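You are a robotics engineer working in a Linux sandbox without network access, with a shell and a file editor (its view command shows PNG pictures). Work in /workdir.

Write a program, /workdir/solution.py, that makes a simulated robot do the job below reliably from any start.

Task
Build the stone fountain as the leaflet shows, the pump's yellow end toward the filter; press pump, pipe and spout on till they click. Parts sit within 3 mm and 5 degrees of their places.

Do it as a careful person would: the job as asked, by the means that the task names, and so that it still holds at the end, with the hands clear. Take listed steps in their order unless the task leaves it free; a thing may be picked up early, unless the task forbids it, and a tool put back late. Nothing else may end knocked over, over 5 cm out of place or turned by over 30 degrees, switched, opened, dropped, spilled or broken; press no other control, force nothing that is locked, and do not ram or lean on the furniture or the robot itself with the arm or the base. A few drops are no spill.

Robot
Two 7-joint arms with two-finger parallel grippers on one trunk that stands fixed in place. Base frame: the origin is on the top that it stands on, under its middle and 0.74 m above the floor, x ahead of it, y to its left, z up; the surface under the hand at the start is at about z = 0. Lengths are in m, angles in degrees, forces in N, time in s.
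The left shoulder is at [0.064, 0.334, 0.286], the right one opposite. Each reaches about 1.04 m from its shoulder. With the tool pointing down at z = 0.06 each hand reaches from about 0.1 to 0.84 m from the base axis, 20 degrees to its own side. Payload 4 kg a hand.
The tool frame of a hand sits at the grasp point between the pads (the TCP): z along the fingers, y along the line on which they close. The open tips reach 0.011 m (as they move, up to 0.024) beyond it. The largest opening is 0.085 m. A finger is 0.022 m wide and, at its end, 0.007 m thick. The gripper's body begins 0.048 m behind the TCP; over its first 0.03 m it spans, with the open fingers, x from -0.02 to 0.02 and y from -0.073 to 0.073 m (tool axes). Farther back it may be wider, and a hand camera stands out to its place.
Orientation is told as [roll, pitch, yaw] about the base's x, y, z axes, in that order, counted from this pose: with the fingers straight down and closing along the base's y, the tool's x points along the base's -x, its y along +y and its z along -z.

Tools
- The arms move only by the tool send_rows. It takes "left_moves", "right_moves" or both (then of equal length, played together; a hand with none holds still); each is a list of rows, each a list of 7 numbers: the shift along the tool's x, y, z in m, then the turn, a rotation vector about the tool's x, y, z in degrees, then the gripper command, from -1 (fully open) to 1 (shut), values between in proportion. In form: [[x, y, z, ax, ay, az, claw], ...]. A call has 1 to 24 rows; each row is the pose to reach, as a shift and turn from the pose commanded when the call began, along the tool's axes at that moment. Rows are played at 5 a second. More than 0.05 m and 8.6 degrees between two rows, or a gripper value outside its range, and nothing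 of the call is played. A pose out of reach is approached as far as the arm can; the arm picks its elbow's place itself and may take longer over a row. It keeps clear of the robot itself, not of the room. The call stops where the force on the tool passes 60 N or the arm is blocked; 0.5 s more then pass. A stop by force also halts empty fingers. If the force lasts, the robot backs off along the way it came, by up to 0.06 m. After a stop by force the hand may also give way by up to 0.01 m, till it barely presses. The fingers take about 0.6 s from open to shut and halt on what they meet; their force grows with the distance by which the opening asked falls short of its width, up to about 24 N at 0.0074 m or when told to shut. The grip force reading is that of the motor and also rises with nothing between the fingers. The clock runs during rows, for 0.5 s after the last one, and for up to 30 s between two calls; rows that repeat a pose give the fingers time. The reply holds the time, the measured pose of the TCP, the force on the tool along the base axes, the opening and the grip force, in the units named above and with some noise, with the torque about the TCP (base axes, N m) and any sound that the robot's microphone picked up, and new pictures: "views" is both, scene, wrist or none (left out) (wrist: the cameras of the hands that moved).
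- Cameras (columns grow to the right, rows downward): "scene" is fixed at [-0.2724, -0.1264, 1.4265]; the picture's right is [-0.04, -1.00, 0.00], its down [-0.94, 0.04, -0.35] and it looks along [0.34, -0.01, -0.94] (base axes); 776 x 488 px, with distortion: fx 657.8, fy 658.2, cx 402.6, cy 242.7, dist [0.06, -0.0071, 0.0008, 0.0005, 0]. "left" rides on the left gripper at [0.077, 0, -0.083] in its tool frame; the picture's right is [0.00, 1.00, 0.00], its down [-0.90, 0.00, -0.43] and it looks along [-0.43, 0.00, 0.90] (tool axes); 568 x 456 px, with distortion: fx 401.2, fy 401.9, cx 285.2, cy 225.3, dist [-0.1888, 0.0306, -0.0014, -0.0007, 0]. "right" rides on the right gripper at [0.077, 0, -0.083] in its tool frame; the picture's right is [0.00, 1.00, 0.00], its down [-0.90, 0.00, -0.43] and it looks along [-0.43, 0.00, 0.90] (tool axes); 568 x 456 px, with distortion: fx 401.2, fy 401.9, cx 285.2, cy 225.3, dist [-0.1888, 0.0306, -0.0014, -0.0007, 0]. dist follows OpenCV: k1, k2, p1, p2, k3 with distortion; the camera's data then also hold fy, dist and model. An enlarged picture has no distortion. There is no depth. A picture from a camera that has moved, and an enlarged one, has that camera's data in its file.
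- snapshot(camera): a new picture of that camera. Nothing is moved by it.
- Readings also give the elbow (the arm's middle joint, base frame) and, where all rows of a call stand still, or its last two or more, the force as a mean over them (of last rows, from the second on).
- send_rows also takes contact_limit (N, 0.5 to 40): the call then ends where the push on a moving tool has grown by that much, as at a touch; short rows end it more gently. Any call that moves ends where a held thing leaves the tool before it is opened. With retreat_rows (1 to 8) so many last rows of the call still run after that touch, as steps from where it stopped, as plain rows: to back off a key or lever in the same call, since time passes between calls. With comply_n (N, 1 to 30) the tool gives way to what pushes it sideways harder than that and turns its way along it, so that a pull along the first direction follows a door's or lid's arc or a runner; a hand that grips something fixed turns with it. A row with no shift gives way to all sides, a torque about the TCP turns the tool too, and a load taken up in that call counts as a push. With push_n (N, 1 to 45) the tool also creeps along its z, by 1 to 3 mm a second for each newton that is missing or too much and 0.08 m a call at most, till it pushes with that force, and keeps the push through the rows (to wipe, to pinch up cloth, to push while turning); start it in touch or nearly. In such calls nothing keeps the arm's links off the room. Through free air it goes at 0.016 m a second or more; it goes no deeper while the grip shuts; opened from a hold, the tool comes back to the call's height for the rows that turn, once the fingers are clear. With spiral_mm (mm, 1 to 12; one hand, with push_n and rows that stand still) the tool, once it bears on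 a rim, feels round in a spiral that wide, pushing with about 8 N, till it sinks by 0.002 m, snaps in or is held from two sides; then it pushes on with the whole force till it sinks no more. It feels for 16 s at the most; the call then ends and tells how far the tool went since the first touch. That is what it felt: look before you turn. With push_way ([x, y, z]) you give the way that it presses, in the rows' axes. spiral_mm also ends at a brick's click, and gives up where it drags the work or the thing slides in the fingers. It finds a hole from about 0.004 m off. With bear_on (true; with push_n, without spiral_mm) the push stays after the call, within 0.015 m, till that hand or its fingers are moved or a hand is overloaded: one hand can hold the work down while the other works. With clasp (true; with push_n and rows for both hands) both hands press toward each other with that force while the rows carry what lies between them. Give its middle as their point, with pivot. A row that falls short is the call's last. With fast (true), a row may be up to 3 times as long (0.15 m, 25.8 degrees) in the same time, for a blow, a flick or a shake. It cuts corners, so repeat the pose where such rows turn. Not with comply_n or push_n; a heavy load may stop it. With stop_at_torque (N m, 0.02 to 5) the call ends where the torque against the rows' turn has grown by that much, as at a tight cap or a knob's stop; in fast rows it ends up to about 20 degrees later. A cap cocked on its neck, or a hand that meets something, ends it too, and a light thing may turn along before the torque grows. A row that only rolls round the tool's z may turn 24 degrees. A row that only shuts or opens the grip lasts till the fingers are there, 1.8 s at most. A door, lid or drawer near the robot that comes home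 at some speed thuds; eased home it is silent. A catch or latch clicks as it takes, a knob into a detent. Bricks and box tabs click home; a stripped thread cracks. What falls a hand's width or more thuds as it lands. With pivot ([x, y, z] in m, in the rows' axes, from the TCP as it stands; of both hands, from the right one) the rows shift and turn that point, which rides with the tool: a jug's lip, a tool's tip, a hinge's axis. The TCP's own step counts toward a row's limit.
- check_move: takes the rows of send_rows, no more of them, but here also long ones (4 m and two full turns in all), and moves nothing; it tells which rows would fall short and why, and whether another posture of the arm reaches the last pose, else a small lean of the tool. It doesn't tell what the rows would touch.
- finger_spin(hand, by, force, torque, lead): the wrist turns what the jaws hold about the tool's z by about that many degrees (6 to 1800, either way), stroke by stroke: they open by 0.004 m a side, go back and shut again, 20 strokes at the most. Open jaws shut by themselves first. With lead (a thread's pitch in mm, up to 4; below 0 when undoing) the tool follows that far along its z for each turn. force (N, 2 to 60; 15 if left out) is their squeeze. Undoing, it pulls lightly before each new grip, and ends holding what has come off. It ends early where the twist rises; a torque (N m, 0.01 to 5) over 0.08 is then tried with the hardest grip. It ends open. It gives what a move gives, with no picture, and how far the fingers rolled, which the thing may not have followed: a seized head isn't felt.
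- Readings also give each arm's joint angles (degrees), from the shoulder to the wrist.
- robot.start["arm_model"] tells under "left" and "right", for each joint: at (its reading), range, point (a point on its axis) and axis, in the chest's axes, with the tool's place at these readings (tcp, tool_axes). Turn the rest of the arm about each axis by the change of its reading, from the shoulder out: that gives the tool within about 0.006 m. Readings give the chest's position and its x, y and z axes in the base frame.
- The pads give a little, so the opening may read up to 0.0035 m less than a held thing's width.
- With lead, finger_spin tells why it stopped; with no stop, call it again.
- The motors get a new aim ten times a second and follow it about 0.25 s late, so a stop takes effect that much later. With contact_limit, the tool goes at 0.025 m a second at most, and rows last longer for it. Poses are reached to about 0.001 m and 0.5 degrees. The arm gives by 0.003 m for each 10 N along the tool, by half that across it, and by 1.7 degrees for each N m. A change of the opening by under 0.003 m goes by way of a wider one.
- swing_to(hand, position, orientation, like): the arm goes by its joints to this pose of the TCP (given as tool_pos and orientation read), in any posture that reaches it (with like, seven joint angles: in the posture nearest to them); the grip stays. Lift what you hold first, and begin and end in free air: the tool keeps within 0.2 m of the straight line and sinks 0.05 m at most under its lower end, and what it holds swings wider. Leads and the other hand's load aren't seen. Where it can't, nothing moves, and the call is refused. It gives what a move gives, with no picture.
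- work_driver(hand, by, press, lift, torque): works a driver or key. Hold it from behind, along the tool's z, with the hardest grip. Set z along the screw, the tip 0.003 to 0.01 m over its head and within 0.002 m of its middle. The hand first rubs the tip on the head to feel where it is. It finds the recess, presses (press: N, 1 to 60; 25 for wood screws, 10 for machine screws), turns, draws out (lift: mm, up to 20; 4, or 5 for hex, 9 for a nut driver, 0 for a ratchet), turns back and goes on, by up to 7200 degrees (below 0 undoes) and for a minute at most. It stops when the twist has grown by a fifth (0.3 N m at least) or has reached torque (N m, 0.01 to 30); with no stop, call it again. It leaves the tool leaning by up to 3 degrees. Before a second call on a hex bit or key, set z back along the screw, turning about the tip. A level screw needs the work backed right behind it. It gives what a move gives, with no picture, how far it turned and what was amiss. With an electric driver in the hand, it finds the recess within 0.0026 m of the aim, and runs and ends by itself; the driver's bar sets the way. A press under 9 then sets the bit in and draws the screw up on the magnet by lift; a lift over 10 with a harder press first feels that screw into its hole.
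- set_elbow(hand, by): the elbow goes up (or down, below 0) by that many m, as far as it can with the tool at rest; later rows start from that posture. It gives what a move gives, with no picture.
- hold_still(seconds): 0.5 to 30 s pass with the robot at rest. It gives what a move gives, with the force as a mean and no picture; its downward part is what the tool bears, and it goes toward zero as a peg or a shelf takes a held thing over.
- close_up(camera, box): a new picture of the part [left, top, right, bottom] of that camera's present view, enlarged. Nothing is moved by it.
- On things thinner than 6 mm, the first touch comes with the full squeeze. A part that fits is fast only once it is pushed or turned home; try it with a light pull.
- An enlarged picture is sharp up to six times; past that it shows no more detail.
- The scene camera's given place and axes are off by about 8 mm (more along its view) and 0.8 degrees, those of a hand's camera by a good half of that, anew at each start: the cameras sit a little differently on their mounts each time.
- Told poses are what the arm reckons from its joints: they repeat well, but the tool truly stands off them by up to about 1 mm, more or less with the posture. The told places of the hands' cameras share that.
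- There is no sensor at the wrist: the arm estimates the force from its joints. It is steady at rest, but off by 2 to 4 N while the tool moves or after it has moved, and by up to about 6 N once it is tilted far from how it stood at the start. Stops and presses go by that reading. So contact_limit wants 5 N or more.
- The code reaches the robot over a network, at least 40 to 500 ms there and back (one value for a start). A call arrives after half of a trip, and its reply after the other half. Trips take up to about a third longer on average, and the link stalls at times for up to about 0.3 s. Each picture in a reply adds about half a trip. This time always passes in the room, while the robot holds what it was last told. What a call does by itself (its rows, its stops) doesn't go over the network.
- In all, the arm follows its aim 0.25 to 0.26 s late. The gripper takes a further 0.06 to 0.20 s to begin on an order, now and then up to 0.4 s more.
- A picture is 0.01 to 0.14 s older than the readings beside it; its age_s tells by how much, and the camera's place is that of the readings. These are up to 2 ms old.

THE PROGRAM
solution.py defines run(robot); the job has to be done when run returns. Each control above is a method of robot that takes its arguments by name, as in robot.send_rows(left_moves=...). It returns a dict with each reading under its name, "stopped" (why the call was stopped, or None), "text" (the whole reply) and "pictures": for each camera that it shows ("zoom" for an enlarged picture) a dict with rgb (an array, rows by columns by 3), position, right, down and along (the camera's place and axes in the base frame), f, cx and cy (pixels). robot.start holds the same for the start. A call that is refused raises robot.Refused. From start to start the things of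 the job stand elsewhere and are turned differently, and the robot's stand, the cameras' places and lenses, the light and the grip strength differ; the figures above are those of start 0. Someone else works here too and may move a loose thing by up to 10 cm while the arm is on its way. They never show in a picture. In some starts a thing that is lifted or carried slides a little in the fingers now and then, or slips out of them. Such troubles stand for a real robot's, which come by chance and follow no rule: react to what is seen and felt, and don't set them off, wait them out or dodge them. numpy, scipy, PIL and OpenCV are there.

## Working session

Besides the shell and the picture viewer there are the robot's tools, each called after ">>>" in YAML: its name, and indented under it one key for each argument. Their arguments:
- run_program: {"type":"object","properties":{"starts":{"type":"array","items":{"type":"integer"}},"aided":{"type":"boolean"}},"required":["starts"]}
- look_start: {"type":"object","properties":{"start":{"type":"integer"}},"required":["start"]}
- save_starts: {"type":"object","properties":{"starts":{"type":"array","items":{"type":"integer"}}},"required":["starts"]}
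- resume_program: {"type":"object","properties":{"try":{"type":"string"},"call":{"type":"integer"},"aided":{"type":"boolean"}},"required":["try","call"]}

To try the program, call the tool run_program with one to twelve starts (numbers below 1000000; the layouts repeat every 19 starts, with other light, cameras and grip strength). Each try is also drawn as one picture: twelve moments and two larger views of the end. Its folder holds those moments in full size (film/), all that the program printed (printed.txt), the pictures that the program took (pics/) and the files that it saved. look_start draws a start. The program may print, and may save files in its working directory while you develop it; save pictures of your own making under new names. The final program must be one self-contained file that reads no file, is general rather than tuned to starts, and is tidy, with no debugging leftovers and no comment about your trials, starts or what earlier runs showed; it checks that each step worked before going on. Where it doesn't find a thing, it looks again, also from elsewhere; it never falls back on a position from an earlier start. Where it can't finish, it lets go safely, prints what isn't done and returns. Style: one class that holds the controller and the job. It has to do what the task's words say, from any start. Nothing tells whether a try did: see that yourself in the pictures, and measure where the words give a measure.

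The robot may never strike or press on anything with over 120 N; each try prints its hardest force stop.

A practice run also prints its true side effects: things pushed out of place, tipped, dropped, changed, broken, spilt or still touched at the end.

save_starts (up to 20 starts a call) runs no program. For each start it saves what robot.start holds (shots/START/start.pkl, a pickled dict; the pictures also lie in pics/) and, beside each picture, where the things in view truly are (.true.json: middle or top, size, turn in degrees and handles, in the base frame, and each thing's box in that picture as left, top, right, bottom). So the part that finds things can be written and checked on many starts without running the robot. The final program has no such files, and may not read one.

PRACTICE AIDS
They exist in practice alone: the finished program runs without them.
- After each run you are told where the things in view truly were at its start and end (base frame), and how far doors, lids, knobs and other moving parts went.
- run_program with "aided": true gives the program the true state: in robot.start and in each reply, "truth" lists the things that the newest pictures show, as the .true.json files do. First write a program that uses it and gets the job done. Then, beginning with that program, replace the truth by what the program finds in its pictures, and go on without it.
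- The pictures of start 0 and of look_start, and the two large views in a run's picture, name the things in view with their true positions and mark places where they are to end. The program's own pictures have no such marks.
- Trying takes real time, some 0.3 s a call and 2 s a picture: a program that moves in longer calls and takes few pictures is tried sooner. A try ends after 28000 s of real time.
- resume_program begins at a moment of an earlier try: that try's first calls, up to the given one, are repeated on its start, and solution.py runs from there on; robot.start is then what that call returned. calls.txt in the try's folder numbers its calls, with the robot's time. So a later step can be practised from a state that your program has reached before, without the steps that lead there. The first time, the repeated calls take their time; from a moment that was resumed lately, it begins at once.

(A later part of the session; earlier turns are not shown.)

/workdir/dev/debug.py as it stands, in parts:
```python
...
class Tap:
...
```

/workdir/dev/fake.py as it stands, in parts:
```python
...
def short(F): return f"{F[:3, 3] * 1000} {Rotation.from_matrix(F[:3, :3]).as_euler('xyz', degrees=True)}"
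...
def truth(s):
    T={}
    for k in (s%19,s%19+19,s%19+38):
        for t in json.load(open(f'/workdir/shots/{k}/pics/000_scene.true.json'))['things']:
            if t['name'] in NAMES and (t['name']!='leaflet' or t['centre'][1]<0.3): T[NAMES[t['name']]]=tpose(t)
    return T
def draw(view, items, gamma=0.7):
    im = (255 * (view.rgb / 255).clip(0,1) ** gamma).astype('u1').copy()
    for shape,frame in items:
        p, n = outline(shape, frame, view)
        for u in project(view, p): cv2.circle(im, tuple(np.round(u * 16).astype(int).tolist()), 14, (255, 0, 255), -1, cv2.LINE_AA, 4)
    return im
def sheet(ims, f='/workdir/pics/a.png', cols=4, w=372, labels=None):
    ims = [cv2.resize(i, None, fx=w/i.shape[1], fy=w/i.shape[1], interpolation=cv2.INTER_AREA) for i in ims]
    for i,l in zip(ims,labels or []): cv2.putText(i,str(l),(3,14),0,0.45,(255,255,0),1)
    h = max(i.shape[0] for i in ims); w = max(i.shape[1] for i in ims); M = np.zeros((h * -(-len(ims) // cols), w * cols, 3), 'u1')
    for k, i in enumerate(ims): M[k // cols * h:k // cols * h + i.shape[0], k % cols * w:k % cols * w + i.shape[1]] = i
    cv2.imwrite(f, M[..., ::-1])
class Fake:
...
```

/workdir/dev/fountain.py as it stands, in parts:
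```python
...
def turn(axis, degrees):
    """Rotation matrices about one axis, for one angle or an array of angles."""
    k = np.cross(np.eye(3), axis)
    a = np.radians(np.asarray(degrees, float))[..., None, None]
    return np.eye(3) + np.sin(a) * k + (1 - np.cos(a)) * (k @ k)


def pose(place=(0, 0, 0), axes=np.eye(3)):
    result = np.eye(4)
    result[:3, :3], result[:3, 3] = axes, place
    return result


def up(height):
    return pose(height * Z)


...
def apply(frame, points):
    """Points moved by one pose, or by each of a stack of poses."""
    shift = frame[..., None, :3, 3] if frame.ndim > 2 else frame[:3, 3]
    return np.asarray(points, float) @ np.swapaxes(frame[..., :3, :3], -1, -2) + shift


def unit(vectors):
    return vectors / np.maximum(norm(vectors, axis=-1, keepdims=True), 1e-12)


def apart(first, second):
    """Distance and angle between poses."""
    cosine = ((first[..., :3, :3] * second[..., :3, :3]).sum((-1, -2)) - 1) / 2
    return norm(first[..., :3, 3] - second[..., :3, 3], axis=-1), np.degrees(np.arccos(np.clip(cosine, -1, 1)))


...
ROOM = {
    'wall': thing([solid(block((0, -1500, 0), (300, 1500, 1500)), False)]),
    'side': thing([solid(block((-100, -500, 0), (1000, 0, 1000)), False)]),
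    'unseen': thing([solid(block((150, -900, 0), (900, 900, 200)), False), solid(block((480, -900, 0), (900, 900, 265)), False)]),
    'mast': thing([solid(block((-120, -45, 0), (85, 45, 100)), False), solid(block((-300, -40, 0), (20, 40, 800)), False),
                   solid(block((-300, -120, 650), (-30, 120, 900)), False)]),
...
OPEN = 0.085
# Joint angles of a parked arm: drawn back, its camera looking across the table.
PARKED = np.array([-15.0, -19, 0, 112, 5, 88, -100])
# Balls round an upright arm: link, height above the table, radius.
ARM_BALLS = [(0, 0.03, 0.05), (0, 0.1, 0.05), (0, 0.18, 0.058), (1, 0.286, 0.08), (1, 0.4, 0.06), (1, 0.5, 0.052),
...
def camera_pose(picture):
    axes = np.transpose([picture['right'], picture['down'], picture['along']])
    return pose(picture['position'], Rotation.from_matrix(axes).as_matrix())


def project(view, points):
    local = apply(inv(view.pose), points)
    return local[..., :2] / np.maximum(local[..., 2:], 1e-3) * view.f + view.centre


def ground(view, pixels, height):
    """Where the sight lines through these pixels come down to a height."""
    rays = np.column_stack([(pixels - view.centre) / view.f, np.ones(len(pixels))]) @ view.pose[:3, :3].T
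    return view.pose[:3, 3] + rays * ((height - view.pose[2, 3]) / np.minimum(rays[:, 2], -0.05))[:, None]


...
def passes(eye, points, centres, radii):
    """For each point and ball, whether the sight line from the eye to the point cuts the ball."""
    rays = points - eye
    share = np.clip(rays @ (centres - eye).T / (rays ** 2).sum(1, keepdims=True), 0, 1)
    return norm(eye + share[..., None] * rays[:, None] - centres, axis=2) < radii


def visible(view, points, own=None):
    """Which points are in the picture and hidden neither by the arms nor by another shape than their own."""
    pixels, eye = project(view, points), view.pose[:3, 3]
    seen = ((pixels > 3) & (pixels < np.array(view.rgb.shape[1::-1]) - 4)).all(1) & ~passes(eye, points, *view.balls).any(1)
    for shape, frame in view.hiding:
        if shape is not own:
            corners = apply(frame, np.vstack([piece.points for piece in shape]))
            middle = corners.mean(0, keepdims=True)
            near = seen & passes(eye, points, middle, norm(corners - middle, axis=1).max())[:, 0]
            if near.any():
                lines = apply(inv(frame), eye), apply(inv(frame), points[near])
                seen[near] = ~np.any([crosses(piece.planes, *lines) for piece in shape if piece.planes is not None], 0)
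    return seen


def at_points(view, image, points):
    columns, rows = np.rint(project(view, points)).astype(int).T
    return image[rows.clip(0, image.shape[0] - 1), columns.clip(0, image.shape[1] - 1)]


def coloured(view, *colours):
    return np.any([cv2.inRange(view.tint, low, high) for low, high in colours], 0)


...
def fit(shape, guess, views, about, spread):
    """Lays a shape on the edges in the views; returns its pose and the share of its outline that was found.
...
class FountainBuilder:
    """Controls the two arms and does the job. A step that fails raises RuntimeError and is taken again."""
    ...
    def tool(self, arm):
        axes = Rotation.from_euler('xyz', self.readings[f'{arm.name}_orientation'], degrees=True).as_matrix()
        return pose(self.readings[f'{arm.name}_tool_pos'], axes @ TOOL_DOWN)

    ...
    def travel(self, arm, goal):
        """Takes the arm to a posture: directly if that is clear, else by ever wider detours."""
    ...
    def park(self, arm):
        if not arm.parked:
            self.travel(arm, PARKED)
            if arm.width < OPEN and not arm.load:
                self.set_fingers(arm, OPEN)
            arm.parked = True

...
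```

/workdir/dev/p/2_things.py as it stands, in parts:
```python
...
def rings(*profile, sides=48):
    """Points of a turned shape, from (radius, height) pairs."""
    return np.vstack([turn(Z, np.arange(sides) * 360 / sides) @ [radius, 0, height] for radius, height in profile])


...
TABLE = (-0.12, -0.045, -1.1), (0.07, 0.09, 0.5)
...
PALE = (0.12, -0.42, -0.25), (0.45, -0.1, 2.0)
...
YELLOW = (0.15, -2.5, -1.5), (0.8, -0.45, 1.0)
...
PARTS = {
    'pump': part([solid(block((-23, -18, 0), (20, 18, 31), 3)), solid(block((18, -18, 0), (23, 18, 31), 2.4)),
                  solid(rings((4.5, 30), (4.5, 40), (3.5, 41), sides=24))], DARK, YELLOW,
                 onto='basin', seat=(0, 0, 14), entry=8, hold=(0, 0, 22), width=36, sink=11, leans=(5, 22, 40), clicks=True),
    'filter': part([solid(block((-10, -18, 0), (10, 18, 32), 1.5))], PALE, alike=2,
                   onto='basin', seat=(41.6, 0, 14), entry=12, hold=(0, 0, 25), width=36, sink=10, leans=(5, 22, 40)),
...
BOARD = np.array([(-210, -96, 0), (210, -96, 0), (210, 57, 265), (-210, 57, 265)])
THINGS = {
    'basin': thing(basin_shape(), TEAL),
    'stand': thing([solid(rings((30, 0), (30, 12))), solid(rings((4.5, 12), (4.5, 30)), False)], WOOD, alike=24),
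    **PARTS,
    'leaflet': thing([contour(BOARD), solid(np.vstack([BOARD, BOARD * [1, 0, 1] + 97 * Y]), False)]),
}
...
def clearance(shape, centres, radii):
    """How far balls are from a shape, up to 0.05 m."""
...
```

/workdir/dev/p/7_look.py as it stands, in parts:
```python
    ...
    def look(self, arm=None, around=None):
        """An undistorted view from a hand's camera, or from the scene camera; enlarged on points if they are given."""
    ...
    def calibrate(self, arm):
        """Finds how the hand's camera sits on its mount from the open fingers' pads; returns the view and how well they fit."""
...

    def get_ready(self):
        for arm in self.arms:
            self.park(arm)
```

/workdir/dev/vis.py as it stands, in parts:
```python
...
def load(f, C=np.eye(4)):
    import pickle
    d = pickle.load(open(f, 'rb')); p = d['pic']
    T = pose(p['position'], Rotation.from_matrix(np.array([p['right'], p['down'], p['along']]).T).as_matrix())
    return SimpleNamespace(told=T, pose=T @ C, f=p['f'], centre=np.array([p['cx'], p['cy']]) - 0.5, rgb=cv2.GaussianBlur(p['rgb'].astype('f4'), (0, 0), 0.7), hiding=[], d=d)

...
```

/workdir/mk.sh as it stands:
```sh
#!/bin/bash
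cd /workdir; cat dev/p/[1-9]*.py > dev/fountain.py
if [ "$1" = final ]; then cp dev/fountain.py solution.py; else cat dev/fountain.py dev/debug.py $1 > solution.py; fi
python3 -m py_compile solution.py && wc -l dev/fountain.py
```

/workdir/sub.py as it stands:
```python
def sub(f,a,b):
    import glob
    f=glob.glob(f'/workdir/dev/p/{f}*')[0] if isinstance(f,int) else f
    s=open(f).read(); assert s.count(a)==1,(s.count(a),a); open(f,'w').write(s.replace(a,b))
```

View /workdir/pics/a.png

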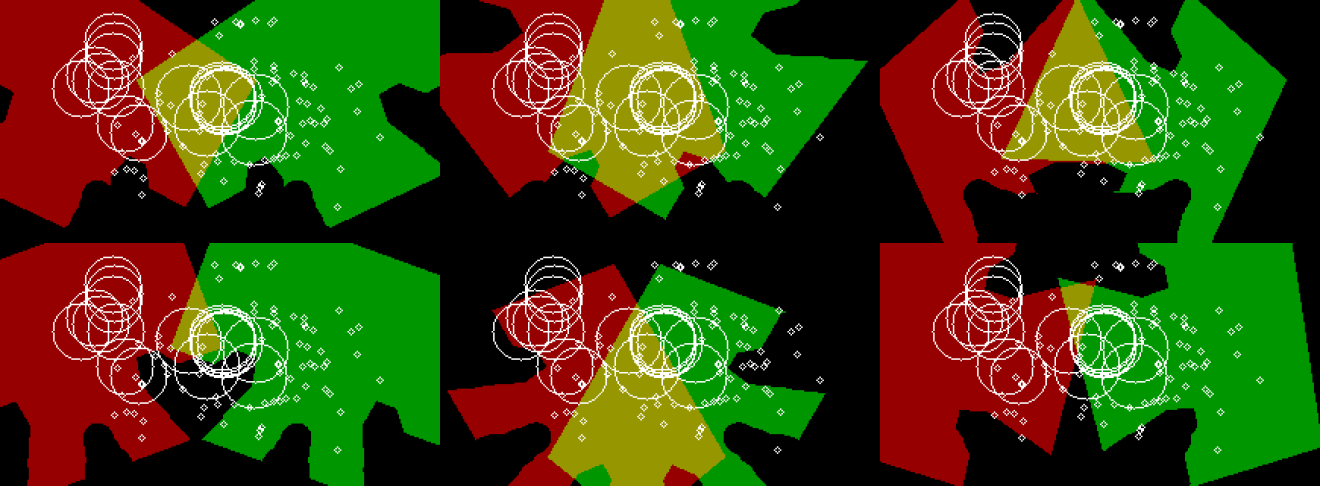

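```bash
cd /workdir && cat > dev/p/5_find.py <<'E'
# Finding things

def patches(view, colours):
    """Convex outlines of the picture's patches in these colours."""
    mask = cv2.morphologyEx(coloured(view, *colours).astype(np.uint8), cv2.MORPH_OPEN, np.ones((3, 3)))
    borders = cv2.findContours(cv2.morphologyEx(mask, cv2.MORPH_CLOSE, np.ones((5, 5))), cv2.RETR_EXTERNAL, cv2.CHAIN_APPROX_SIMPLE)[0]
    return [cv2.convexHull(border)[:, 0] for border in borders if cv2.contourArea(border) > 25]


def match_patch(item, view, patch, attitudes, floor):
    """Poses, one for each attitude, of a thing that rests at a height and fills a patch; and how far their outlines miss it."""
    ways = rings((1, 0), sides=16)[:, :2]
    wanted = (patch @ ways.T).max(0)
    frames = np.array([pose(axes=axes) for axes in attitudes])
    frames[:, 2, 3] = floor - apply(frames, item.hull)[..., 2].min(1)
    pixels = np.tile(wanted @ ways / 8, (len(frames), 1))
    for _ in range(3):
        frames[:, :3, 3] = ground(view, pixels, frames[:, 2, 3])
        miss = wanted - (project(view, apply(frames, item.hull)) @ ways.T).max(1)
        pixels += miss @ ways / 8
    return frames, np.abs(miss).mean(1) / wanted.mean()


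def in_sight(view, item, frame):
    return visible(view, apply(frame, item.inside), item.shape).mean() > 0.6


def colour_share(view, item, frame):
    """How much of a thing at this pose shows its own colours, each in its place."""
    points = apply(frame, item.inside)
    seen = visible(view, points, item.shape)
    share = (at_points(view, coloured(view, *item.colours), points) & seen).sum() / max(seen.sum(), 10)
    if YELLOW in item.colours:
        yellow = at_points(view, ndimage.binary_dilation(coloured(view, YELLOW)), apply(frame, item.hull * 0.93))
        share *= 1 if item.hull[yellow, 0].sum() > 0 else 0.3
    return share


def measure(item, view, guess, spread):
    """The pose of a thing near a guess, and how well edges and colours bear it out."""
    frame, support = fit(item.shape, guess, [view], pose(apply(guess, item.inside).mean(0)), spread)
    return frame, support * min(1, colour_share(view, item, frame) / 0.55)


def half_hidden_turns(name):
    """Turns of a thing that only its finer features tell apart."""
    angles = {'basin': range(0, 360, 15), 'cover': range(0, 60, 10)}.get(name, (0, 180) if THINGS[name].alike == 1 else (0,))
    return [pose(axes=turn(Z, angle)) for angle in angles]


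def find_leaflet(views):
    """The pose of the leaflet, whose pale board faces the robot, or None."""
    shares = np.linspace(0.02, 0.98, 25)[:, None]
    slope = unit(BOARD[3] - BOARD[0])
    sides = (BOARD[0], BOARD[1], slope), (BOARD[0], BOARD[3], X), (BOARD[1], BOARD[2], -X)
    inner, outer = (np.vstack([a + shares * (b - a) + offset * inward for a, b, inward in sides]) / 1000 for offset in (6, -7))
    frames = np.array([pose((x, y, 0), turn(Z, yaw)) for x, y, yaw in
                       product(np.arange(0.35, 0.85, 0.008), np.arange(-0.5, 0.3, 0.008), range(-102, -77, 4))])
    score = 0
    for view in views:
        pale = np.pad(ndimage.binary_closing(coloured(view, PALE), iterations=2)[1:-1, 1:-1], 1)
        hits = at_points(view, pale, apply(frames, inner).reshape(-1, 3)) & ~at_points(view, pale, apply(frames, outer).reshape(-1, 3))
        hits = (hits & in_picture(view, apply(frames, outer).reshape(-1, 3))).reshape(len(frames), 3, -1).mean(2)
        score = np.maximum(score, hits)
    best = (score[:, 0] * (0.3 + score[:, 1] + score[:, 2])).argmax()
    return frames[best] if score[best, 0] > 0.4 and score[best, 1:].max() > 0.2 else None


E
python3 - <<'E'
import sys; sys.path.insert(0,'/workdir')
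from sub import sub
sub(3,"""# Joint angles of a parked arm: drawn back, its camera looking across the table.
PARKED = np.array([-15.0, -19, 0, 112, 5, 88, -100])
""","""# Joint angles in which a hand's camera overlooks its own side, the middle, the near edge and the outer edge of the table.
LOOKOUTS = np.array([(-28.0, -25, 0, 100, -15, 84, 50), (35, -15, 0, 95, 0, 75, 30), (45, -12, 0, 108, 0, 80, 0),
                     (-15, -19, 0, 112, 5, 88, -100)])
PARKED = LOOKOUTS[0]
""")
sub(4,'''def visible(view, points, own=None):
    """Which points are in the picture and hidden neither by the arms nor by another shape than their own."""
    pixels, eye = project(view, points), view.pose[:3, 3]
    seen = ((pixels > 3) & (pixels < np.array(view.rgb.shape[1::-1]) - 4)).all(1) & ~passes(eye, points, *view.balls).any(1)
''','''def in_picture(view, points):
    pixels = project(view, points)
    return ((pixels > 3) & (pixels < np.array(view.rgb.shape[1::-1]) - 4)).all(1)


def visible(view, points, own=None):
    """Which points are in the picture and hidden neither by the arms nor by another shape than their own."""
    eye = view.pose[:3, 3]
    seen = in_picture(view, points) & ~passes(eye, points, *view.balls).any(1)
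''')
s=open('dev/p/7_look.py').read(); s=s[:s.index("    def get_ready")]+'''    def recognise(self, name, view, closely):
        """The pose of a thing in a view: near where it was last seen, or else wherever a patch of its colour fits it."""
        item, known = THINGS[name], self.places.get(name)
        if name == 'pipe' and known is None and 'stand' in self.places:
            known = up(0.012) @ self.places['stand']
        if known is not None:
            turns = half_hidden_turns(name) if closely else [pose()]
            frame, score = max((measure(item, view, known @ each, RESTING) for each in turns), key=lambda found: found[1])
            if score > 0.5:
                return frame
        found = []
        for patch in patches(view, item.colours):
            frames, misses = match_patch(item, view, patch, turn(Z, np.arange(0, 180 / item.alike, 7.5)), 0)
            guess = frames[misses.argmin()]
            if misses.min() < 0.3 and self.is_vacant(name, guess) and in_sight(view, item, guess):
                found += [measure(item, view, guess @ each, RESTING) for each in half_hidden_turns(name)]
        frame, score = max(found, key=lambda found: found[1], default=(None, 0))
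        return frame if score > 0.5 else None

    def is_vacant(self, name, frame):
        """Whether a thing could be at this pose: within the work area, and where nothing else is."""
        middle = apply(frame, THINGS[name].inside).mean(0, keepdims=True)
        return (-0.08 < middle[0, 0] < 0.8 and -0.85 < middle[0, 1] < 0.62
                and all(norm(middle[0, :2] - arm.points[0, :2]) > 0.055 for arm in self.arms)
                and all(clearance(THINGS[other].shape, apply(inv(place), middle), 0) > 0
                        for other, place in self.places.items() if other not in (name, 'side', 'pipe')))

    def survey(self, view, wanted=None):
        """Brings the places of the loose things up to date with a view; a thing that has gone from its place is forgotten."""
        for name in ('basin', 'stand', *PARTS):
            known = self.places.get(name)
            if known is None or name == wanted or (name not in self.built and in_sight(view, THINGS[name], known)):
                frame = self.recognise(name, view, name == wanted)
                self.places.pop(name, None)
                if frame is not None:
                    self.places[name] = frame

    def get_ready(self):
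        """Calibrates the hands' cameras, finds the leaflet and the table's end, and takes stock of the things."""
        views = []
        for arm in self.arms:
            self.park(arm)
        for arm in self.arms:
            views.append(self.calibrate(arm)[0])
        for arm in self.arms:
            self.park(self.other(arm))
            self.travel(arm, LOOKOUTS[1])
            views.append(self.look(arm))
        self.take_stock(views)
        return views

    def take_stock(self, views):
        leaflet = find_leaflet(views)
        if leaflet is None:
            raise RuntimeError('the leaflet is not to be seen')
        del self.places['unseen']
        table = np.vstack([ground(view, np.argwhere(ndimage.binary_erosion(coloured(view, TABLE), iterations=4))[::20, ::-1], 0)
                           for view in views])
        self.places.update(leaflet=leaflet, wall=pose((leaflet[0, 3] + 0.11) * X), side=pose(np.percentile(table[:, 1], 0.2) * Y))
        for view in views[::-1]:
            view.hiding.append((THINGS['leaflet'].shape, leaflet))
            self.survey(view)

'''; open('dev/p/7_look.py','w').write(s)
sub(5,"# Finding things\n","# Finding things\n\n# How far (mm along x, y, z and degrees about them) a thing that rests on the table may be from a guess.\nRESTING = 4, 4, 0.7, 0.3, 0.3, 7\n\n")
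E
cat > /tmp/x.py <<'E'
def run(robot):
    import sys; out=sys.stdout; sys.stdout=open('log.txt','w')
    t = Tap(robot); b = FountainBuilder(t); b.take_stock=lambda v:0; V=b.get_ready()
    pickle.dump((V, t.truth), open('survey.pkl', 'wb')); sys.stdout=out
E
./mk.sh /tmp/x.py
```

```text
845 dev/fountain.py
```

>>> run_program:
  starts: [19,1,21,22,23,5,6,26,46]
  aided: true

```text
start 19: the program ran to its end; ended at 26 s after 9 calls; force stops 0; side effects: none; picture: runs/012_start19/film.png
truly, at the start (base frame, m): fountain basin middle [0.26, -0.185, 0.032], turned -91.0 degrees; filter block middle [0.104, -0.087, 0.016], turned 53.0 degrees; basin cover middle [0.293, 0.24, 0.01], turned -62.0 degrees; large black stone middle [0.246, -0.602, 0.012], turned 10.0 degrees; red stone middle [0.226, -0.359, 0.011], turned 25.0 degrees; green stone middle [0.02, -0.46, 0.01], turned -84.0 degrees; small white stone middle [0.344, -0.408, 0.009], turned -116.0 degrees; cordless pump middle [0.127, -0.014, 0.021], turned -163.0 degrees; copper pipe middle [0.268, -0.008, 0.071], turned 109.0 degrees; copper spout middle [0.356, -0.016, 0.012], turned 2.0 degrees; leaflet middle [0.498, -0.189, 0.133], turned -91.0 degrees; peg stand middle [0.268, -0.008, 0.015], turned 109.0 degrees
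truly, at the end (base frame, m): fountain basin middle [0.26, -0.185, 0.032], turned -91.0 degrees; filter block middle [0.104, -0.087, 0.016], turned 53.0 degrees; basin cover middle [0.293, 0.24, 0.01], turned -62.0 degrees; large black stone middle [0.246, -0.602, 0.012], turned 10.0 degrees; red stone middle [0.226, -0.359, 0.011], turned 25.0 degrees; green stone middle [0.02, -0.46, 0.01], turned -84.0 degrees; small white stone middle [0.344, -0.408, 0.009], turned -116.0 degrees; cordless pump middle [0.127, -0.014, 0.021], turned -163.0 degrees; copper pipe middle [0.268, -0.008, 0.071], turned 109.0 degrees; copper spout middle [0.356, -0.016, 0.012], turned 2.0 degrees; leaflet middle [0.498, -0.189, 0.133], turned -91.0 degrees

start 1: the program ran to its end; ended at 23 s after 9 calls; force stops 0; side effects: none; picture: runs/012_start1/film.png
truly, at the start (base frame, m): fountain basin middle [0.386, -0.081, 0.032], turned -93.0 degrees; filter block middle [0.256, 0.203, 0.016], turned -91.0 degrees; basin cover middle [0.53, 0.273, 0.01], turned 81.0 degrees; large black stone middle [0.476, -0.465, 0.012], turned -77.0 degrees; red stone middle [0.085, -0.207, 0.011], turned -111.0 degrees; green stone middle [0.253, -0.308, 0.01], turned 113.0 degrees; small white stone middle [0.219, -0.424, 0.009], turned 44.0 degrees; cordless pump middle [0.141, 0.235, 0.021], turned 8.0 degrees; copper pipe middle [0.363, 0.121, 0.071], turned 62.0 degrees; copper spout middle [0.356, -0.363, 0.012], turned -139.0 degrees; leaflet middle [0.626, -0.128, 0.133], turned -88.0 degrees; peg stand middle [0.363, 0.121, 0.015], turned 62.0 degrees
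truly, at the end (base frame, m): fountain basin middle [0.386, -0.081, 0.032], turned -93.0 degrees; filter block middle [0.256, 0.203, 0.016], turned -91.0 degrees; basin cover middle [0.53, 0.273, 0.01], turned 81.0 degrees; large black stone middle [0.476, -0.465, 0.012], turned -77.0 degrees; red stone middle [0.085, -0.207, 0.011], turned -111.0 degrees; green stone middle [0.253, -0.308, 0.01], turned 113.0 degrees; small white stone middle [0.219, -0.424, 0.009], turned 44.0 degrees; cordless pump middle [0.141, 0.235, 0.021], turned 8.0 degrees; copper pipe middle [0.363, 0.121, 0.071], turned 62.0 degrees; copper spout middle [0.356, -0.363, 0.012], turned -139.0 degrees

start 21: the program ran to its end; ended at 23 s after 9 calls; force stops 0; side effects: none; picture: runs/012_start21/film.png
truly, at the start (base frame, m): fountain basin middle [0.375, 0.03, 0.032], turned -89.0 degrees; filter block middle [0.13, 0.274, 0.016], turned 137.0 degrees; basin cover middle [0.407, 0.386, 0.01], turned -164.0 degrees; large black stone middle [0.384, -0.212, 0.012], turned -18.0 degrees; red stone middle [0.158, -0.023, 0.011], turned -11.0 degrees; green stone middle [0.432, -0.354, 0.01], turned 9.0 degrees; small white stone middle [0.064, -0.204, 0.009], turned -8.0 degrees; cordless pump middle [0.505, 0.215, 0.021], turned -133.0 degrees; copper pipe middle [0.366, 0.196, 0.071], turned 89.0 degrees; copper spout middle [0.474, -0.189, 0.012], turned -3.0 degrees; leaflet middle [0.627, -0.058, 0.133], turned -91.0 degrees; peg stand middle [0.366, 0.196, 0.015], turned 89.0 degrees
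truly, at the end (base frame, m): fountain basin middle [0.375, 0.03, 0.032], turned -89.0 degrees; filter block middle [0.13, 0.274, 0.016], turned 137.0 degrees; basin cover middle [0.407, 0.386, 0.01], turned -164.0 degrees; large black stone middle [0.384, -0.212, 0.012], turned -18.0 degrees; red stone middle [0.158, -0.023, 0.011], turned -11.0 degrees; green stone middle [0.432, -0.354, 0.01], turned 9.0 degrees; small white stone middle [0.064, -0.204, 0.009], turned -8.0 degrees; cordless pump middle [0.505, 0.215, 0.021], turned -133.0 degrees; copper pipe middle [0.366, 0.196, 0.071], turned 89.0 degrees; copper spout middle [0.474, -0.189, 0.012], turned -3.0 degrees

start 22: the program ran to its end; ended at 30 s after 11 calls; force stops 0; side effects: none; picture: runs/012_start22/film.png
truly, at the start (base frame, m): fountain basin middle [0.347, -0.19, 0.032], turned -90.0 degrees; filter block middle [0.165, -0.124, 0.016], turned 6.0 degrees; basin cover middle [0.262, 0.192, 0.01], turned -108.0 degrees; large black stone middle [0.423, -0.532, 0.012], turned -51.0 degrees; red stone middle [0.295, -0.389, 0.011], turned -4.0 degrees; small white stone middle [0.18, -0.252, 0.009], turned -126.0 degrees; cordless pump middle [0.523, 0.082, 0.021], turned 30.0 degrees; copper pipe middle [0.325, -0.007, 0.071], turned 96.0 degrees; copper spout middle [0.447, -0.033, 0.012], turned 98.0 degrees; leaflet middle [0.621, -0.24, 0.133], turned -90.0 degrees; peg stand middle [0.325, -0.007, 0.015], turned 96.0 degrees
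truly, at the end (base frame, m): fountain basin middle [0.347, -0.19, 0.032], turned -90.0 degrees; filter block middle [0.165, -0.124, 0.016], turned 6.0 degrees; basin cover middle [0.262, 0.192, 0.01], turned -108.0 degrees; large black stone middle [0.423, -0.532, 0.012], turned -51.0 degrees; red stone middle [0.295, -0.389, 0.011], turned -4.0 degrees; green stone middle [0.143, -0.471, 0.01], turned 55.0 degrees; small white stone middle [0.18, -0.252, 0.009], turned -126.0 degrees; cordless pump middle [0.523, 0.082, 0.021], turned 30.0 degrees; copper pipe middle [0.325, -0.007, 0.071], turned 96.0 degrees; copper spout middle [0.447, -0.033, 0.012], turned 98.0 degrees

start 23: the program ran to its end; ended at 22 s after 9 calls; force stops 0; side effects: none; picture: runs/012_start23/film.png
truly, at the start (base frame, m): fountain basin middle [0.367, -0.086, 0.032], turned -101.0 degrees; filter block middle [0.115, 0.179, 0.016], turned -107.0 degrees; basin cover middle [0.453, 0.337, 0.01], turned 171.0 degrees; large black stone middle [0.422, -0.357, 0.012], turned 92.0 degrees; red stone middle [0.172, -0.224, 0.011], turned 167.0 degrees; green stone middle [0.302, -0.374, 0.01], turned 85.0 degrees; small white stone middle [0.273, -0.273, 0.009], turned 74.0 degrees; cordless pump middle [0.287, 0.261, 0.021], turned -141.0 degrees; copper pipe middle [0.265, 0.096, 0.071], turned 93.0 degrees; copper spout middle [0.483, -0.254, 0.012], turned -38.0 degrees; leaflet middle [0.63, -0.191, 0.133], turned -91.0 degrees; peg stand middle [0.265, 0.096, 0.015], turned 93.0 degrees
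truly, at the end (base frame, m): fountain basin middle [0.367, -0.086, 0.032], turned -101.0 degrees; filter block middle [0.115, 0.179, 0.016], turned -107.0 degrees; basin cover middle [0.453, 0.337, 0.01], turned 171.0 degrees; large black stone middle [0.422, -0.357, 0.012], turned 92.0 degrees; red stone middle [0.172, -0.224, 0.011], turned 167.0 degrees; green stone middle [0.302, -0.374, 0.01], turned 85.0 degrees; small white stone middle [0.273, -0.273, 0.009], turned 74.0 degrees; cordless pump middle [0.287, 0.261, 0.021], turned -141.0 degrees; copper pipe middle [0.265, 0.096, 0.071], turned 93.0 degrees; copper spout middle [0.483, -0.254, 0.012], turned -38.0 degrees

start 5: the program ran to its end; ended at 22 s after 9 calls; force stops 0; side effects: none; picture: runs/012_start5/film.png
truly, at the start (base frame, m): fountain basin middle [0.291, -0.032, 0.032], turned -94.0 degrees; filter block middle [0.057, 0.181, 0.016], turned 173.0 degrees; basin cover middle [0.433, 0.317, 0.01], turned 58.0 degrees; large black stone middle [0.413, -0.38, 0.012], turned 59.0 degrees; red stone middle [0.095, -0.212, 0.011], turned -144.0 degrees; green stone middle [0.305, -0.426, 0.01], turned 143.0 degrees; small white stone middle [0.429, -0.248, 0.009], turned -61.0 degrees; cordless pump middle [0.237, 0.181, 0.021], turned 103.0 degrees; copper pipe middle [0.328, 0.136, 0.071], turned 89.0 degrees; copper spout middle [0.296, -0.265, 0.012], turned -69.0 degrees; leaflet middle [0.583, -0.072, 0.133], turned -90.0 degrees; peg stand middle [0.328, 0.136, 0.015], turned 89.0 degrees
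truly, at the end (base frame, m): fountain basin middle [0.291, -0.032, 0.032], turned -94.0 degrees; filter block middle [0.057, 0.181, 0.016], turned 173.0 degrees; basin cover middle [0.433, 0.317, 0.01], turned 58.0 degrees; large black stone middle [0.413, -0.38, 0.012], turned 59.0 degrees; red stone middle [0.095, -0.212, 0.011], turned -144.0 degrees; green stone middle [0.305, -0.426, 0.01], turned 143.0 degrees; small white stone middle [0.429, -0.248, 0.009], turned -61.0 degrees; cordless pump middle [0.237, 0.181, 0.021], turned 103.0 degrees; copper pipe middle [0.328, 0.136, 0.071], turned 89.0 degrees; copper spout middle [0.296, -0.265, 0.012], turned -69.0 degrees

start 6: the program ran to its end; ended at 22 s after 9 calls; force stops 0; side effects: none; picture: runs/012_start6/film.png
truly, at the start (base frame, m): fountain basin middle [0.373, -0.106, 0.032], turned -102.0 degrees; filter block middle [0.199, 0.248, 0.016], turned 106.0 degrees; basin cover middle [0.562, 0.281, 0.01], turned -102.0 degrees; large black stone middle [0.405, -0.506, 0.012], turned -117.0 degrees; red stone middle [0.189, -0.328, 0.011], turned -121.0 degrees; green stone middle [0.294, -0.415, 0.01], turned -175.0 degrees; small white stone middle [0.457, -0.317, 0.009], turned -81.0 degrees; cordless pump middle [0.231, 0.186, 0.021], turned -107.0 degrees; copper pipe middle [0.393, 0.129, 0.071], turned 70.0 degrees; copper spout middle [0.165, -0.068, 0.012], turned -108.0 degrees; leaflet middle [0.621, -0.14, 0.133], turned -90.0 degrees; peg stand middle [0.393, 0.129, 0.015], turned 70.0 degrees
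truly, at the end (base frame, m): fountain basin middle [0.373, -0.106, 0.032], turned -102.0 degrees; filter block middle [0.199, 0.248, 0.016], turned 106.0 degrees; basin cover middle [0.562, 0.281, 0.01], turned -102.0 degrees; large black stone middle [0.405, -0.506, 0.012], turned -117.0 degrees; red stone middle [0.189, -0.328, 0.011], turned -121.0 degrees; green stone middle [0.294, -0.415, 0.01], turned -175.0 degrees; small white stone middle [0.457, -0.317, 0.009], turned -81.0 degrees; cordless pump middle [0.231, 0.186, 0.021], turned -107.0 degrees; copper pipe middle [0.393, 0.129, 0.071], turned 70.0 degrees; copper spout middle [0.165, -0.068, 0.012], turned -108.0 degrees

start 26: the program ran to its end; ended at 23 s after 11 calls; force stops 0; side effects: none; picture: runs/012_start26/film.png
truly, at the start (base frame, m): fountain basin middle [0.379, -0.08, 0.032], turned -91.0 degrees; filter block middle [0.138, 0.206, 0.016], turned 77.0 degrees; basin cover middle [0.496, 0.278, 0.01], turned -18.0 degrees; large black stone middle [0.368, -0.335, 0.012], turned -115.0 degrees; red stone middle [0.176, -0.272, 0.011], turned -45.0 degrees; green stone middle [0.203, -0.437, 0.01], turned -111.0 degrees; small white stone middle [0.466, -0.252, 0.009], turned 162.0 degrees; cordless pump middle [0.217, 0.049, 0.021], turned -142.0 degrees; copper pipe middle [0.299, 0.109, 0.071], turned 95.0 degrees; copper spout middle [0.452, -0.354, 0.012], turned 147.0 degrees; peg stand middle [0.299, 0.109, 0.015], turned 95.0 degrees; leaflet middle [0.615, -0.141, 0.133], turned -92.0 degrees
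truly, at the end (base frame, m): fountain basin middle [0.379, -0.08, 0.032], turned -91.0 degrees; filter block middle [0.138, 0.206, 0.016], turned 77.0 degrees; basin cover middle [0.496, 0.278, 0.01], turned -18.0 degrees; large black stone middle [0.368, -0.335, 0.012], turned -115.0 degrees; red stone middle [0.176, -0.272, 0.011], turned -45.0 degrees; green stone middle [0.203, -0.437, 0.01], turned -111.0 degrees; small white stone middle [0.466, -0.252, 0.009], turned 162.0 degrees; cordless pump middle [0.217, 0.049, 0.021], turned -142.0 degrees; copper pipe middle [0.299, 0.109, 0.071], turned 95.0 degrees; copper spout middle [0.452, -0.354, 0.012], turned 147.0 degrees

start 46: the program ran to its end; ended at 22 s after 9 calls; force stops 0; side effects: none; picture: runs/012_start46/film.png
truly, at the start (base frame, m): fountain basin middle [0.364, -0.086, 0.032], turned -86.0 degrees; filter block middle [0.193, -0.063, 0.016], turned -56.0 degrees; basin cover middle [0.409, 0.269, 0.01], turned 13.0 degrees; large black stone middle [0.334, -0.528, 0.012], turned -107.0 degrees; red stone middle [0.185, -0.292, 0.011], turned -44.0 degrees; green stone middle [0.302, -0.268, 0.01], turned -127.0 degrees; small white stone middle [0.444, -0.261, 0.009], turned -178.0 degrees; cordless pump middle [0.157, -0.173, 0.021], turned -5.0 degrees; copper pipe middle [0.351, 0.09, 0.071], turned 98.0 degrees; copper spout middle [0.292, -0.349, 0.012], turned 65.0 degrees; leaflet middle [0.63, -0.254, 0.133], turned -89.0 degrees; peg stand middle [0.351, 0.09, 0.015], turned 98.0 degrees
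truly, at the end (base frame, m): fountain basin middle [0.364, -0.086, 0.032], turned -86.0 degrees; filter block middle [0.193, -0.063, 0.016], turned -56.0 degrees; basin cover middle [0.409, 0.269, 0.01], turned 13.0 degrees; large black stone middle [0.334, -0.528, 0.012], turned -107.0 degrees; red stone middle [0.185, -0.292, 0.011], turned -44.0 degrees; green stone middle [0.302, -0.268, 0.01], turned -127.0 degrees; small white stone middle [0.444, -0.261, 0.009], turned -178.0 degrees; cordless pump middle [0.157, -0.173, 0.021], turned -5.0 degrees; copper pipe middle [0.351, 0.09, 0.071], turned 98.0 degrees; copper spout middle [0.292, -0.349, 0.012], turned 65.0 degrees
```

```bash
cd /workdir && cat > dev/t_survey.py <<'E'
import sys; sys.path.insert(0,'dev')
from fake import *
import fountain,time,glob
ims=[]
log=[]
m0=fountain.measure
def m(item,view,guess,spread):
    r=m0(item,view,guess,spread); log.append((item,r)); return r
fountain.measure=m
for f in sorted(glob.glob('runs/012_*/survey.pkl'))+sorted(glob.glob('runs/011_*/survey.pkl')):
    s=int(f.split('start')[1].split('/')[0]); V,T=pickle.load(open(f,'rb')); P=truth(s); b=FountainBuilder(Fake(s)); t=time.time()
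    if '011' in f: V=V[:2]
    for v in V: v.hiding=v.hiding[-1:]
    try: b.take_stock(V)
    except RuntimeError as e: print(s,e); continue
    o=[]
    for n,F in P.items():
        if n not in b.places: o.append(n[:5].upper()+'?'); continue
        G=b.places[n]; a=360/THINGS[n].alike; dy=(np.degrees(np.arctan2(*(inv(F)@G)[[1,0],0]))+a/2)%a-a/2
        sc=[r[1] for i,r in log if r[0] is G]
        o.append(f"{n[:3]} {apart(F,G)[0]*1000:.0f}/{dy if a>20 else 0:.0f}/{sc[0]*100 if sc else 0:.0f}")
    print(s,*o,'side',round(b.places['side'][1,3]-P['basin'][1,3],2),round(time.time()-t))
    if s in (19,21,22) and '012' in f: ims+=[draw(v,[(THINGS[n].shape,F) for n,F in b.places.items() if n not in ROOM],1) for v in V]
sheet(ims)
E
python3 dev/t_survey.py
```

```text
1 bas 3/3/69 fil 1/-0/82 cov 3/0/68 bla 2/0/84 RED S? gre 3/174/82 whi 4/2/91 PUMP? pip 3/0/81 spo 3/0/92 lea 6/2/0 sta 3/0/91 side -0.6 5
19 bas 7/-1/70 fil 5/-2/62 cov 3/0/74 bla 9/2/87 red 7/0/93 gre 12/-1/77 whi 5/-2/90 pum 3/-1/91 pip 11/0/93 spo 3/0/91 lea 4/1/0 sta 2/0/90 side -0.6 5
21 bas 2/-0/68 FILTE? cov 2/0/71 bla 4/-1/76 red 3/-1/91 gre 1/-1/84 WHITE? pum 3/0/92 pip 3/0/85 spo 4/0/88 lea 4/1/0 sta 3/0/92 side -0.61 5
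22 bas 4/1/74 fil 3/1/80 cov 2/-1/80 bla 5/1/86 red 4/-1/95 gre 3/0/85 whi 3/-3/90 pum 2/0/95 pip 2/0/95 spo 1/0/91 lea 4/0/0 sta 1/0/91 side -0.58 5
23 bas 2/-0/70 fil 479/-82/56 cov 3/-0/70 bla 4/-0/78 red 3/0/95 gre 4/-0/90 WHITE? pum 2/0/91 pip 2/0/89 spo 2/0/91 lea 3/1/0 sta 2/0/90 side -0.59 5
26 bas 2/2/64 fil 561/-23/52 cov 2/-0/64 bla 3/0/72 red 3/-0/92 gre 2/0/85 WHITE? pum 1/0/88 pip 2/0/81 spo 2/0/90 sta 1/0/90 lea 1/2/0 side -0.6 5
46 bas 1/1/66 fil 319/-39/54 cov 1/0/72 bla 1/1/78 red 1/-1/95 gre 2/-1/85 WHITE? pum 1/2/87 pip 2/0/91 spo 1/0/91 lea 2/-1/0 sta 1/0/92 side -0.59 5
5 bas 2/-0/69 fil 562/30/53 cov 2/-0/70 bla 2/2/78 RED S? gre 1/-0/89 WHITE? pum 2/0/84 pip 3/0/90 spo 2/0/92 lea 4/0/0 sta 3/0/91 side -0.59 5
6 bas 2/0/75 fil 612/79/55 cov 1/0/74 bla 3/1/88 red 3/-0/95 gre 4/-0/90 WHITE? pum 2/0/89 pip 3/0/87 spo 3/0/88 lea 1/0/0 sta 2/0/92 side -0.56 5
0 bas 2/0/76 fil 403/-49/50 cov 3/0/80 BLACK? red 2/-2/93 gre 2/-1/84 WHITE? pum 142/35/71 pip 14/0/77 spo 6/0/90 lea 8/1/0 sta 5/0/94 side -0.49 4
2 bas 3/0/83 FILTE? cov 2/0/76 bla 2/-1/87 RED S? gre 1/0/91 WHITE? PUMP? pip 13/0/81 spo 2/0/92 lea 7/1/0 STAND? side -0.61 4
20 bas 1/0/79 fil 3/-31/54 COVER? bla 1/1/86 RED S? gre 2/0/83 whi 0/-1/88 pum 1/-1/91 pip 1/0/93 spo 1/0/86 lea 20/-6/0 sta 1/0/89 side -0.59 4
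24 bas 1/0/82 fil 565/37/64 COVER? bla 1/-0/87 RED S? gre 2/-1/91 WHITE? pum 1/-0/89 pip 13/0/75 spo 1/0/90 lea 4/0/0 STAND? side -0.6 4
25 bas 3/-0/80 fil 971/-16/53 COVER? bla 3/-0/85 red 3/-1/94 gre 3/-0/90 WHITE? pum 2/0/94 pip 2/0/93 spo 2/0/89 lea 1/0/0 sta 2/0/91 side -0.57 4
27 bas 2/0/70 fil 319/-48/58 COVER? bla 2/1/76 red 1/1/92 gre 3/-1/87 whi 313/64/61 pum 3/-1/94 pip 3/0/92 spo 2/0/89 lea 2/-1/0 sta 2/0/91 side -0.59 4
3 bas 3/0/76 fil 3/0/83 cov 2/-0/76 bla 4/1/87 red 2/-0/94 gre 1/-1/85 whi 3/-1/83 pum 215/14/70 pip 4/0/90 spo 3/0/87 lea 4/0/0 sta 3/0/92 side -0.49 4
38 bas 1/0/82 fil 401/-53/53 cov 2/0/73 BLACK? red 1/-1/96 gre 1/-0/88 WHITE? PUMP? pip 3/0/91 spo 3/0/87 lea 4/1/0 sta 3/0/89 side -0.49 4
39 bas 2/-1/81 fil 0/-1/84 COVER? bla 1/0/83 RED S? gre 1/-0/90 whi 2/-0/92 pum 242/21/53 pip 2/0/88 spo 1/0/87 lea 20/-6/0 sta 2/0/89 side -0.59 4
40 bas 3/-2/63 FILTE? COVER? bla 2/-1/82 RED S? gre 1/-0/85 WHITE? PUMP? pip 12/0/80 spo 2/0/83 lea 5/-3/0 STAND? side -0.61 3
42 bas 1/1/80 fil 487/1/65 COVER? bla 1/0/90 red 1/-1/90 gre 1/-1/89 whi 1/-3/80 pum 2/-0/91 pip 4/0/92 spo 1/0/87 lea 3/1/0 sta 3/0/91 side -0.59 4
7 bas 3/-0/79 fil 2/-1/88 COVER? bla 1/-1/79 red 1/-0/93 gre 2/-1/90 WHITE? pum 4/1/89 pip 4/0/88 spo 2/0/88 sta 4/0/89 lea 17/-2/0 side -0.6 4
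```

View /workdir/pics/a.png

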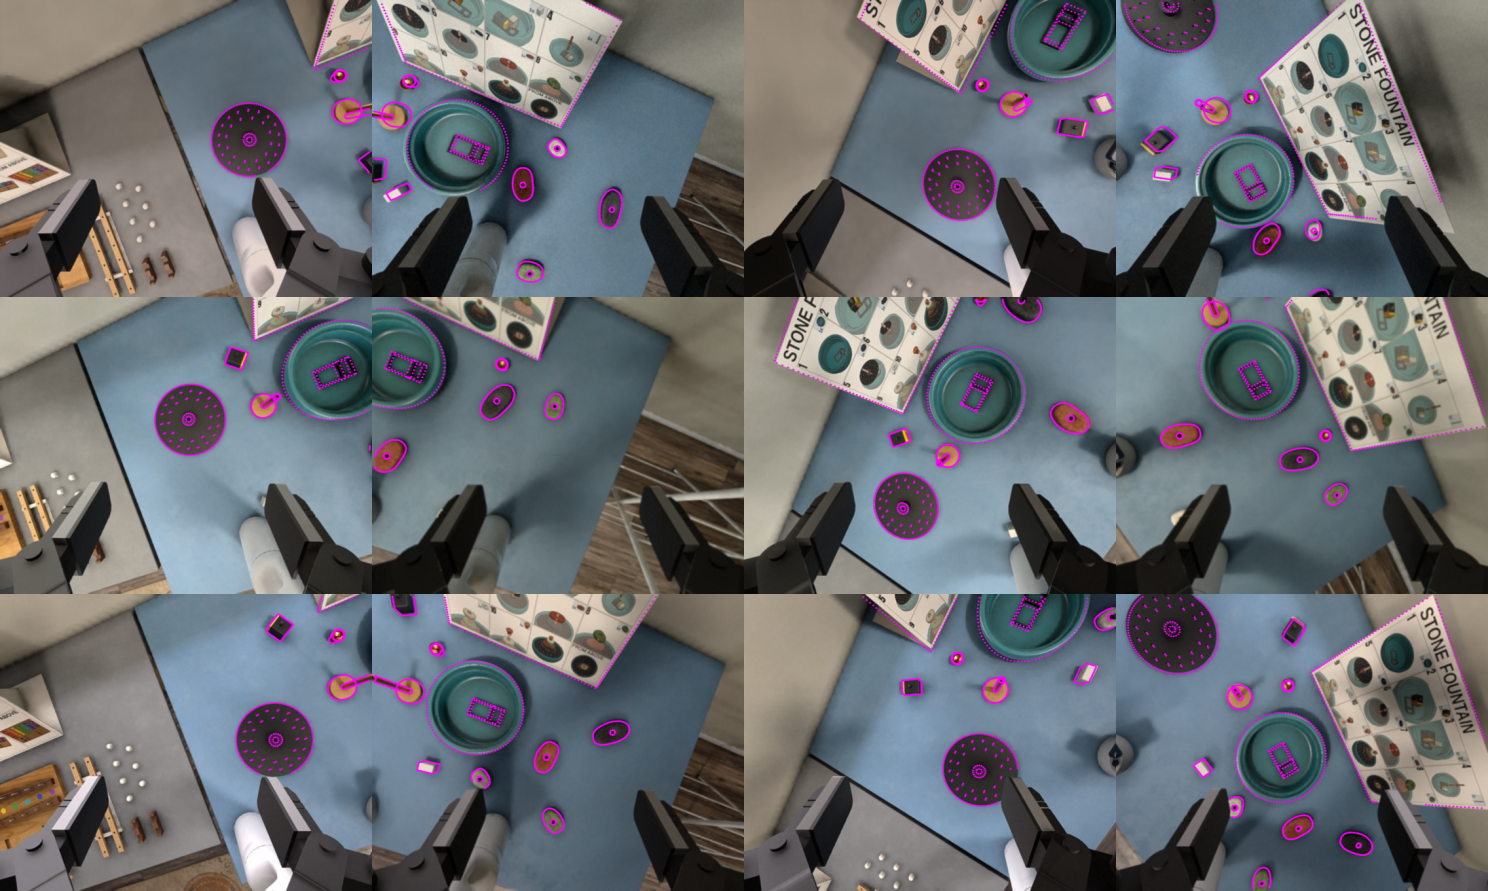

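```bash
cd /workdir && cat runs/012_start19/log.txt; cat >> dev/fake.py <<'E'
def calls(d):
    f=open(d+'/calls.pkl','rb'); out=[]
    while True:
        try: n,kw,r=pickle.load(f)
        except EOFError: return out
        if isinstance(r,dict):
            for p in r['pictures'].values(): p['rgb']=cv2.imdecode(p['rgb'],1)
        out.append((n,kw,r))
E
python3 - <<'E'
import sys; sys.path.insert(0,'dev')
from fake import *
for s in (19,22,23):
  C=calls(f'runs/012_start{s}'); b=FountainBuilder(Fake(s))
  for n,kw,r in C[1:]:
    if n=='close_up':
        arm=b.arms[kw['camera']=='right']; p=r['pictures']['zoom']; print(s,kw['camera'],short(inv(b.tool(arm))@camera_pose(p)@inv(arm.mount)),p['age_s'],[k for k in r])
    else: b.readings=r
E
```

```text
  [1] t5 swing l [304.9 368.8 469.6] F[1.8, 0.4, 0.4] o85.3/0  dq 1 q [-27 -25   0 100 -15  84  50]  
  [2] t15 swing r [ 304.8 -368.5  469.7] F[-0.9, -0.8, -1.4] o85.3/0  dq 3 q [-25 -25   1 100 -14  84  48]  
  [5] t19 swing l [330.8 138.3 466. ] F[-0.2, 1.2, 0.8] o85.3/0  dq 1 q [ 34 -15  -1  95   0  75  30]  
  [7] t22 swing l [304.5 368.6 469. ] F[1.3, -0.2, 0.1] o85.3/0  dq 2 q [-26 -25   1 100 -14  84  48]  
  [8] t26 swing r [ 330.8 -138.9  466. ] F[0.8, -2.3, 0.3] o85.3/0  dq 1 q [ 34 -15  -1  95   0  75  30]  
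19 left [ 1.92 -0.81  0.31] [-0.08  0.16 -0.02] 0.099 ['stopped', 'text', '0.81 times; it has an f, cx and cy of its own', 'truth', 'pictures']
19 right [ 0.25 -0.61  0.45] [-0.12  0.18 -0.02] 0.097 ['stopped', 'text', '0.81 times; it has an f, cx and cy of its own', 'truth', 'pictures']
19 left [ 0.83 -1.47  0.45] [-0.01  0.13 -0.03] 0.079 ['stopped', 'text', '0.81 times; it has an f, cx and cy of its own', 'truth', 'pictures']
19 right [ 0.35 -0.38  0.52] [-0.08  0.08 -0.05] 0.097 ['stopped', 'text', '0.81 times; it has an f, cx and cy of its own', 'truth', 'pictures']
22 left [-0.9  -1.87 -0.13] [-0.1  -0.04 -0.04] 0.042 ['stopped', 'text', '0.81 times; it has an f, cx and cy of its own', 'truth', 'pictures']
22 right [-0.56 -0.66 -0.24] [-0.03  0.06  0.03] 0.021 ['stopped', 'text', '0.81 times; it has an f, cx and cy of its own', 'truth', 'pictures']
22 left [-1.79 -1.18 -0.25] [-0.03  0.05 -0.02] 0.035 ['stopped', 'text', '0.81 times; it has an f, cx and cy of its own', 'truth', 'pictures']
22 right [-0.53 -0.73 -0.15] [-0.04  0.04  0.01] 0.043 ['stopped', 'text', '0.81 times; it has an f, cx and cy of its own', 'truth', 'pictures']
23 left [-1.   -2.57 -0.78] [0.   0.04 0.02] 0.047 ['stopped', 'text', '0.81 times; it has an f, cx and cy of its own', 'truth', 'pictures']
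23 right [-0.52 -0.78 -0.23] [-0.07  0.04 -0.  ] 0.025 ['stopped', 'text', '0.81 times; it has an f, cx and cy of its own', 'truth', 'pictures']
23 left [-1.51 -1.58 -0.57] [ 0.    0.03 -0.01] 0.034 ['stopped', 'text', '0.81 times; it has an f, cx and cy of its own', 'truth', 'pictures']
23 right [ 0.01 -0.84  0.13] [-0.03  0.1   0.02] 0.033 ['stopped', 'text', '0.81 times; it has an f, cx and cy of its own', 'truth', 'pictures']
```

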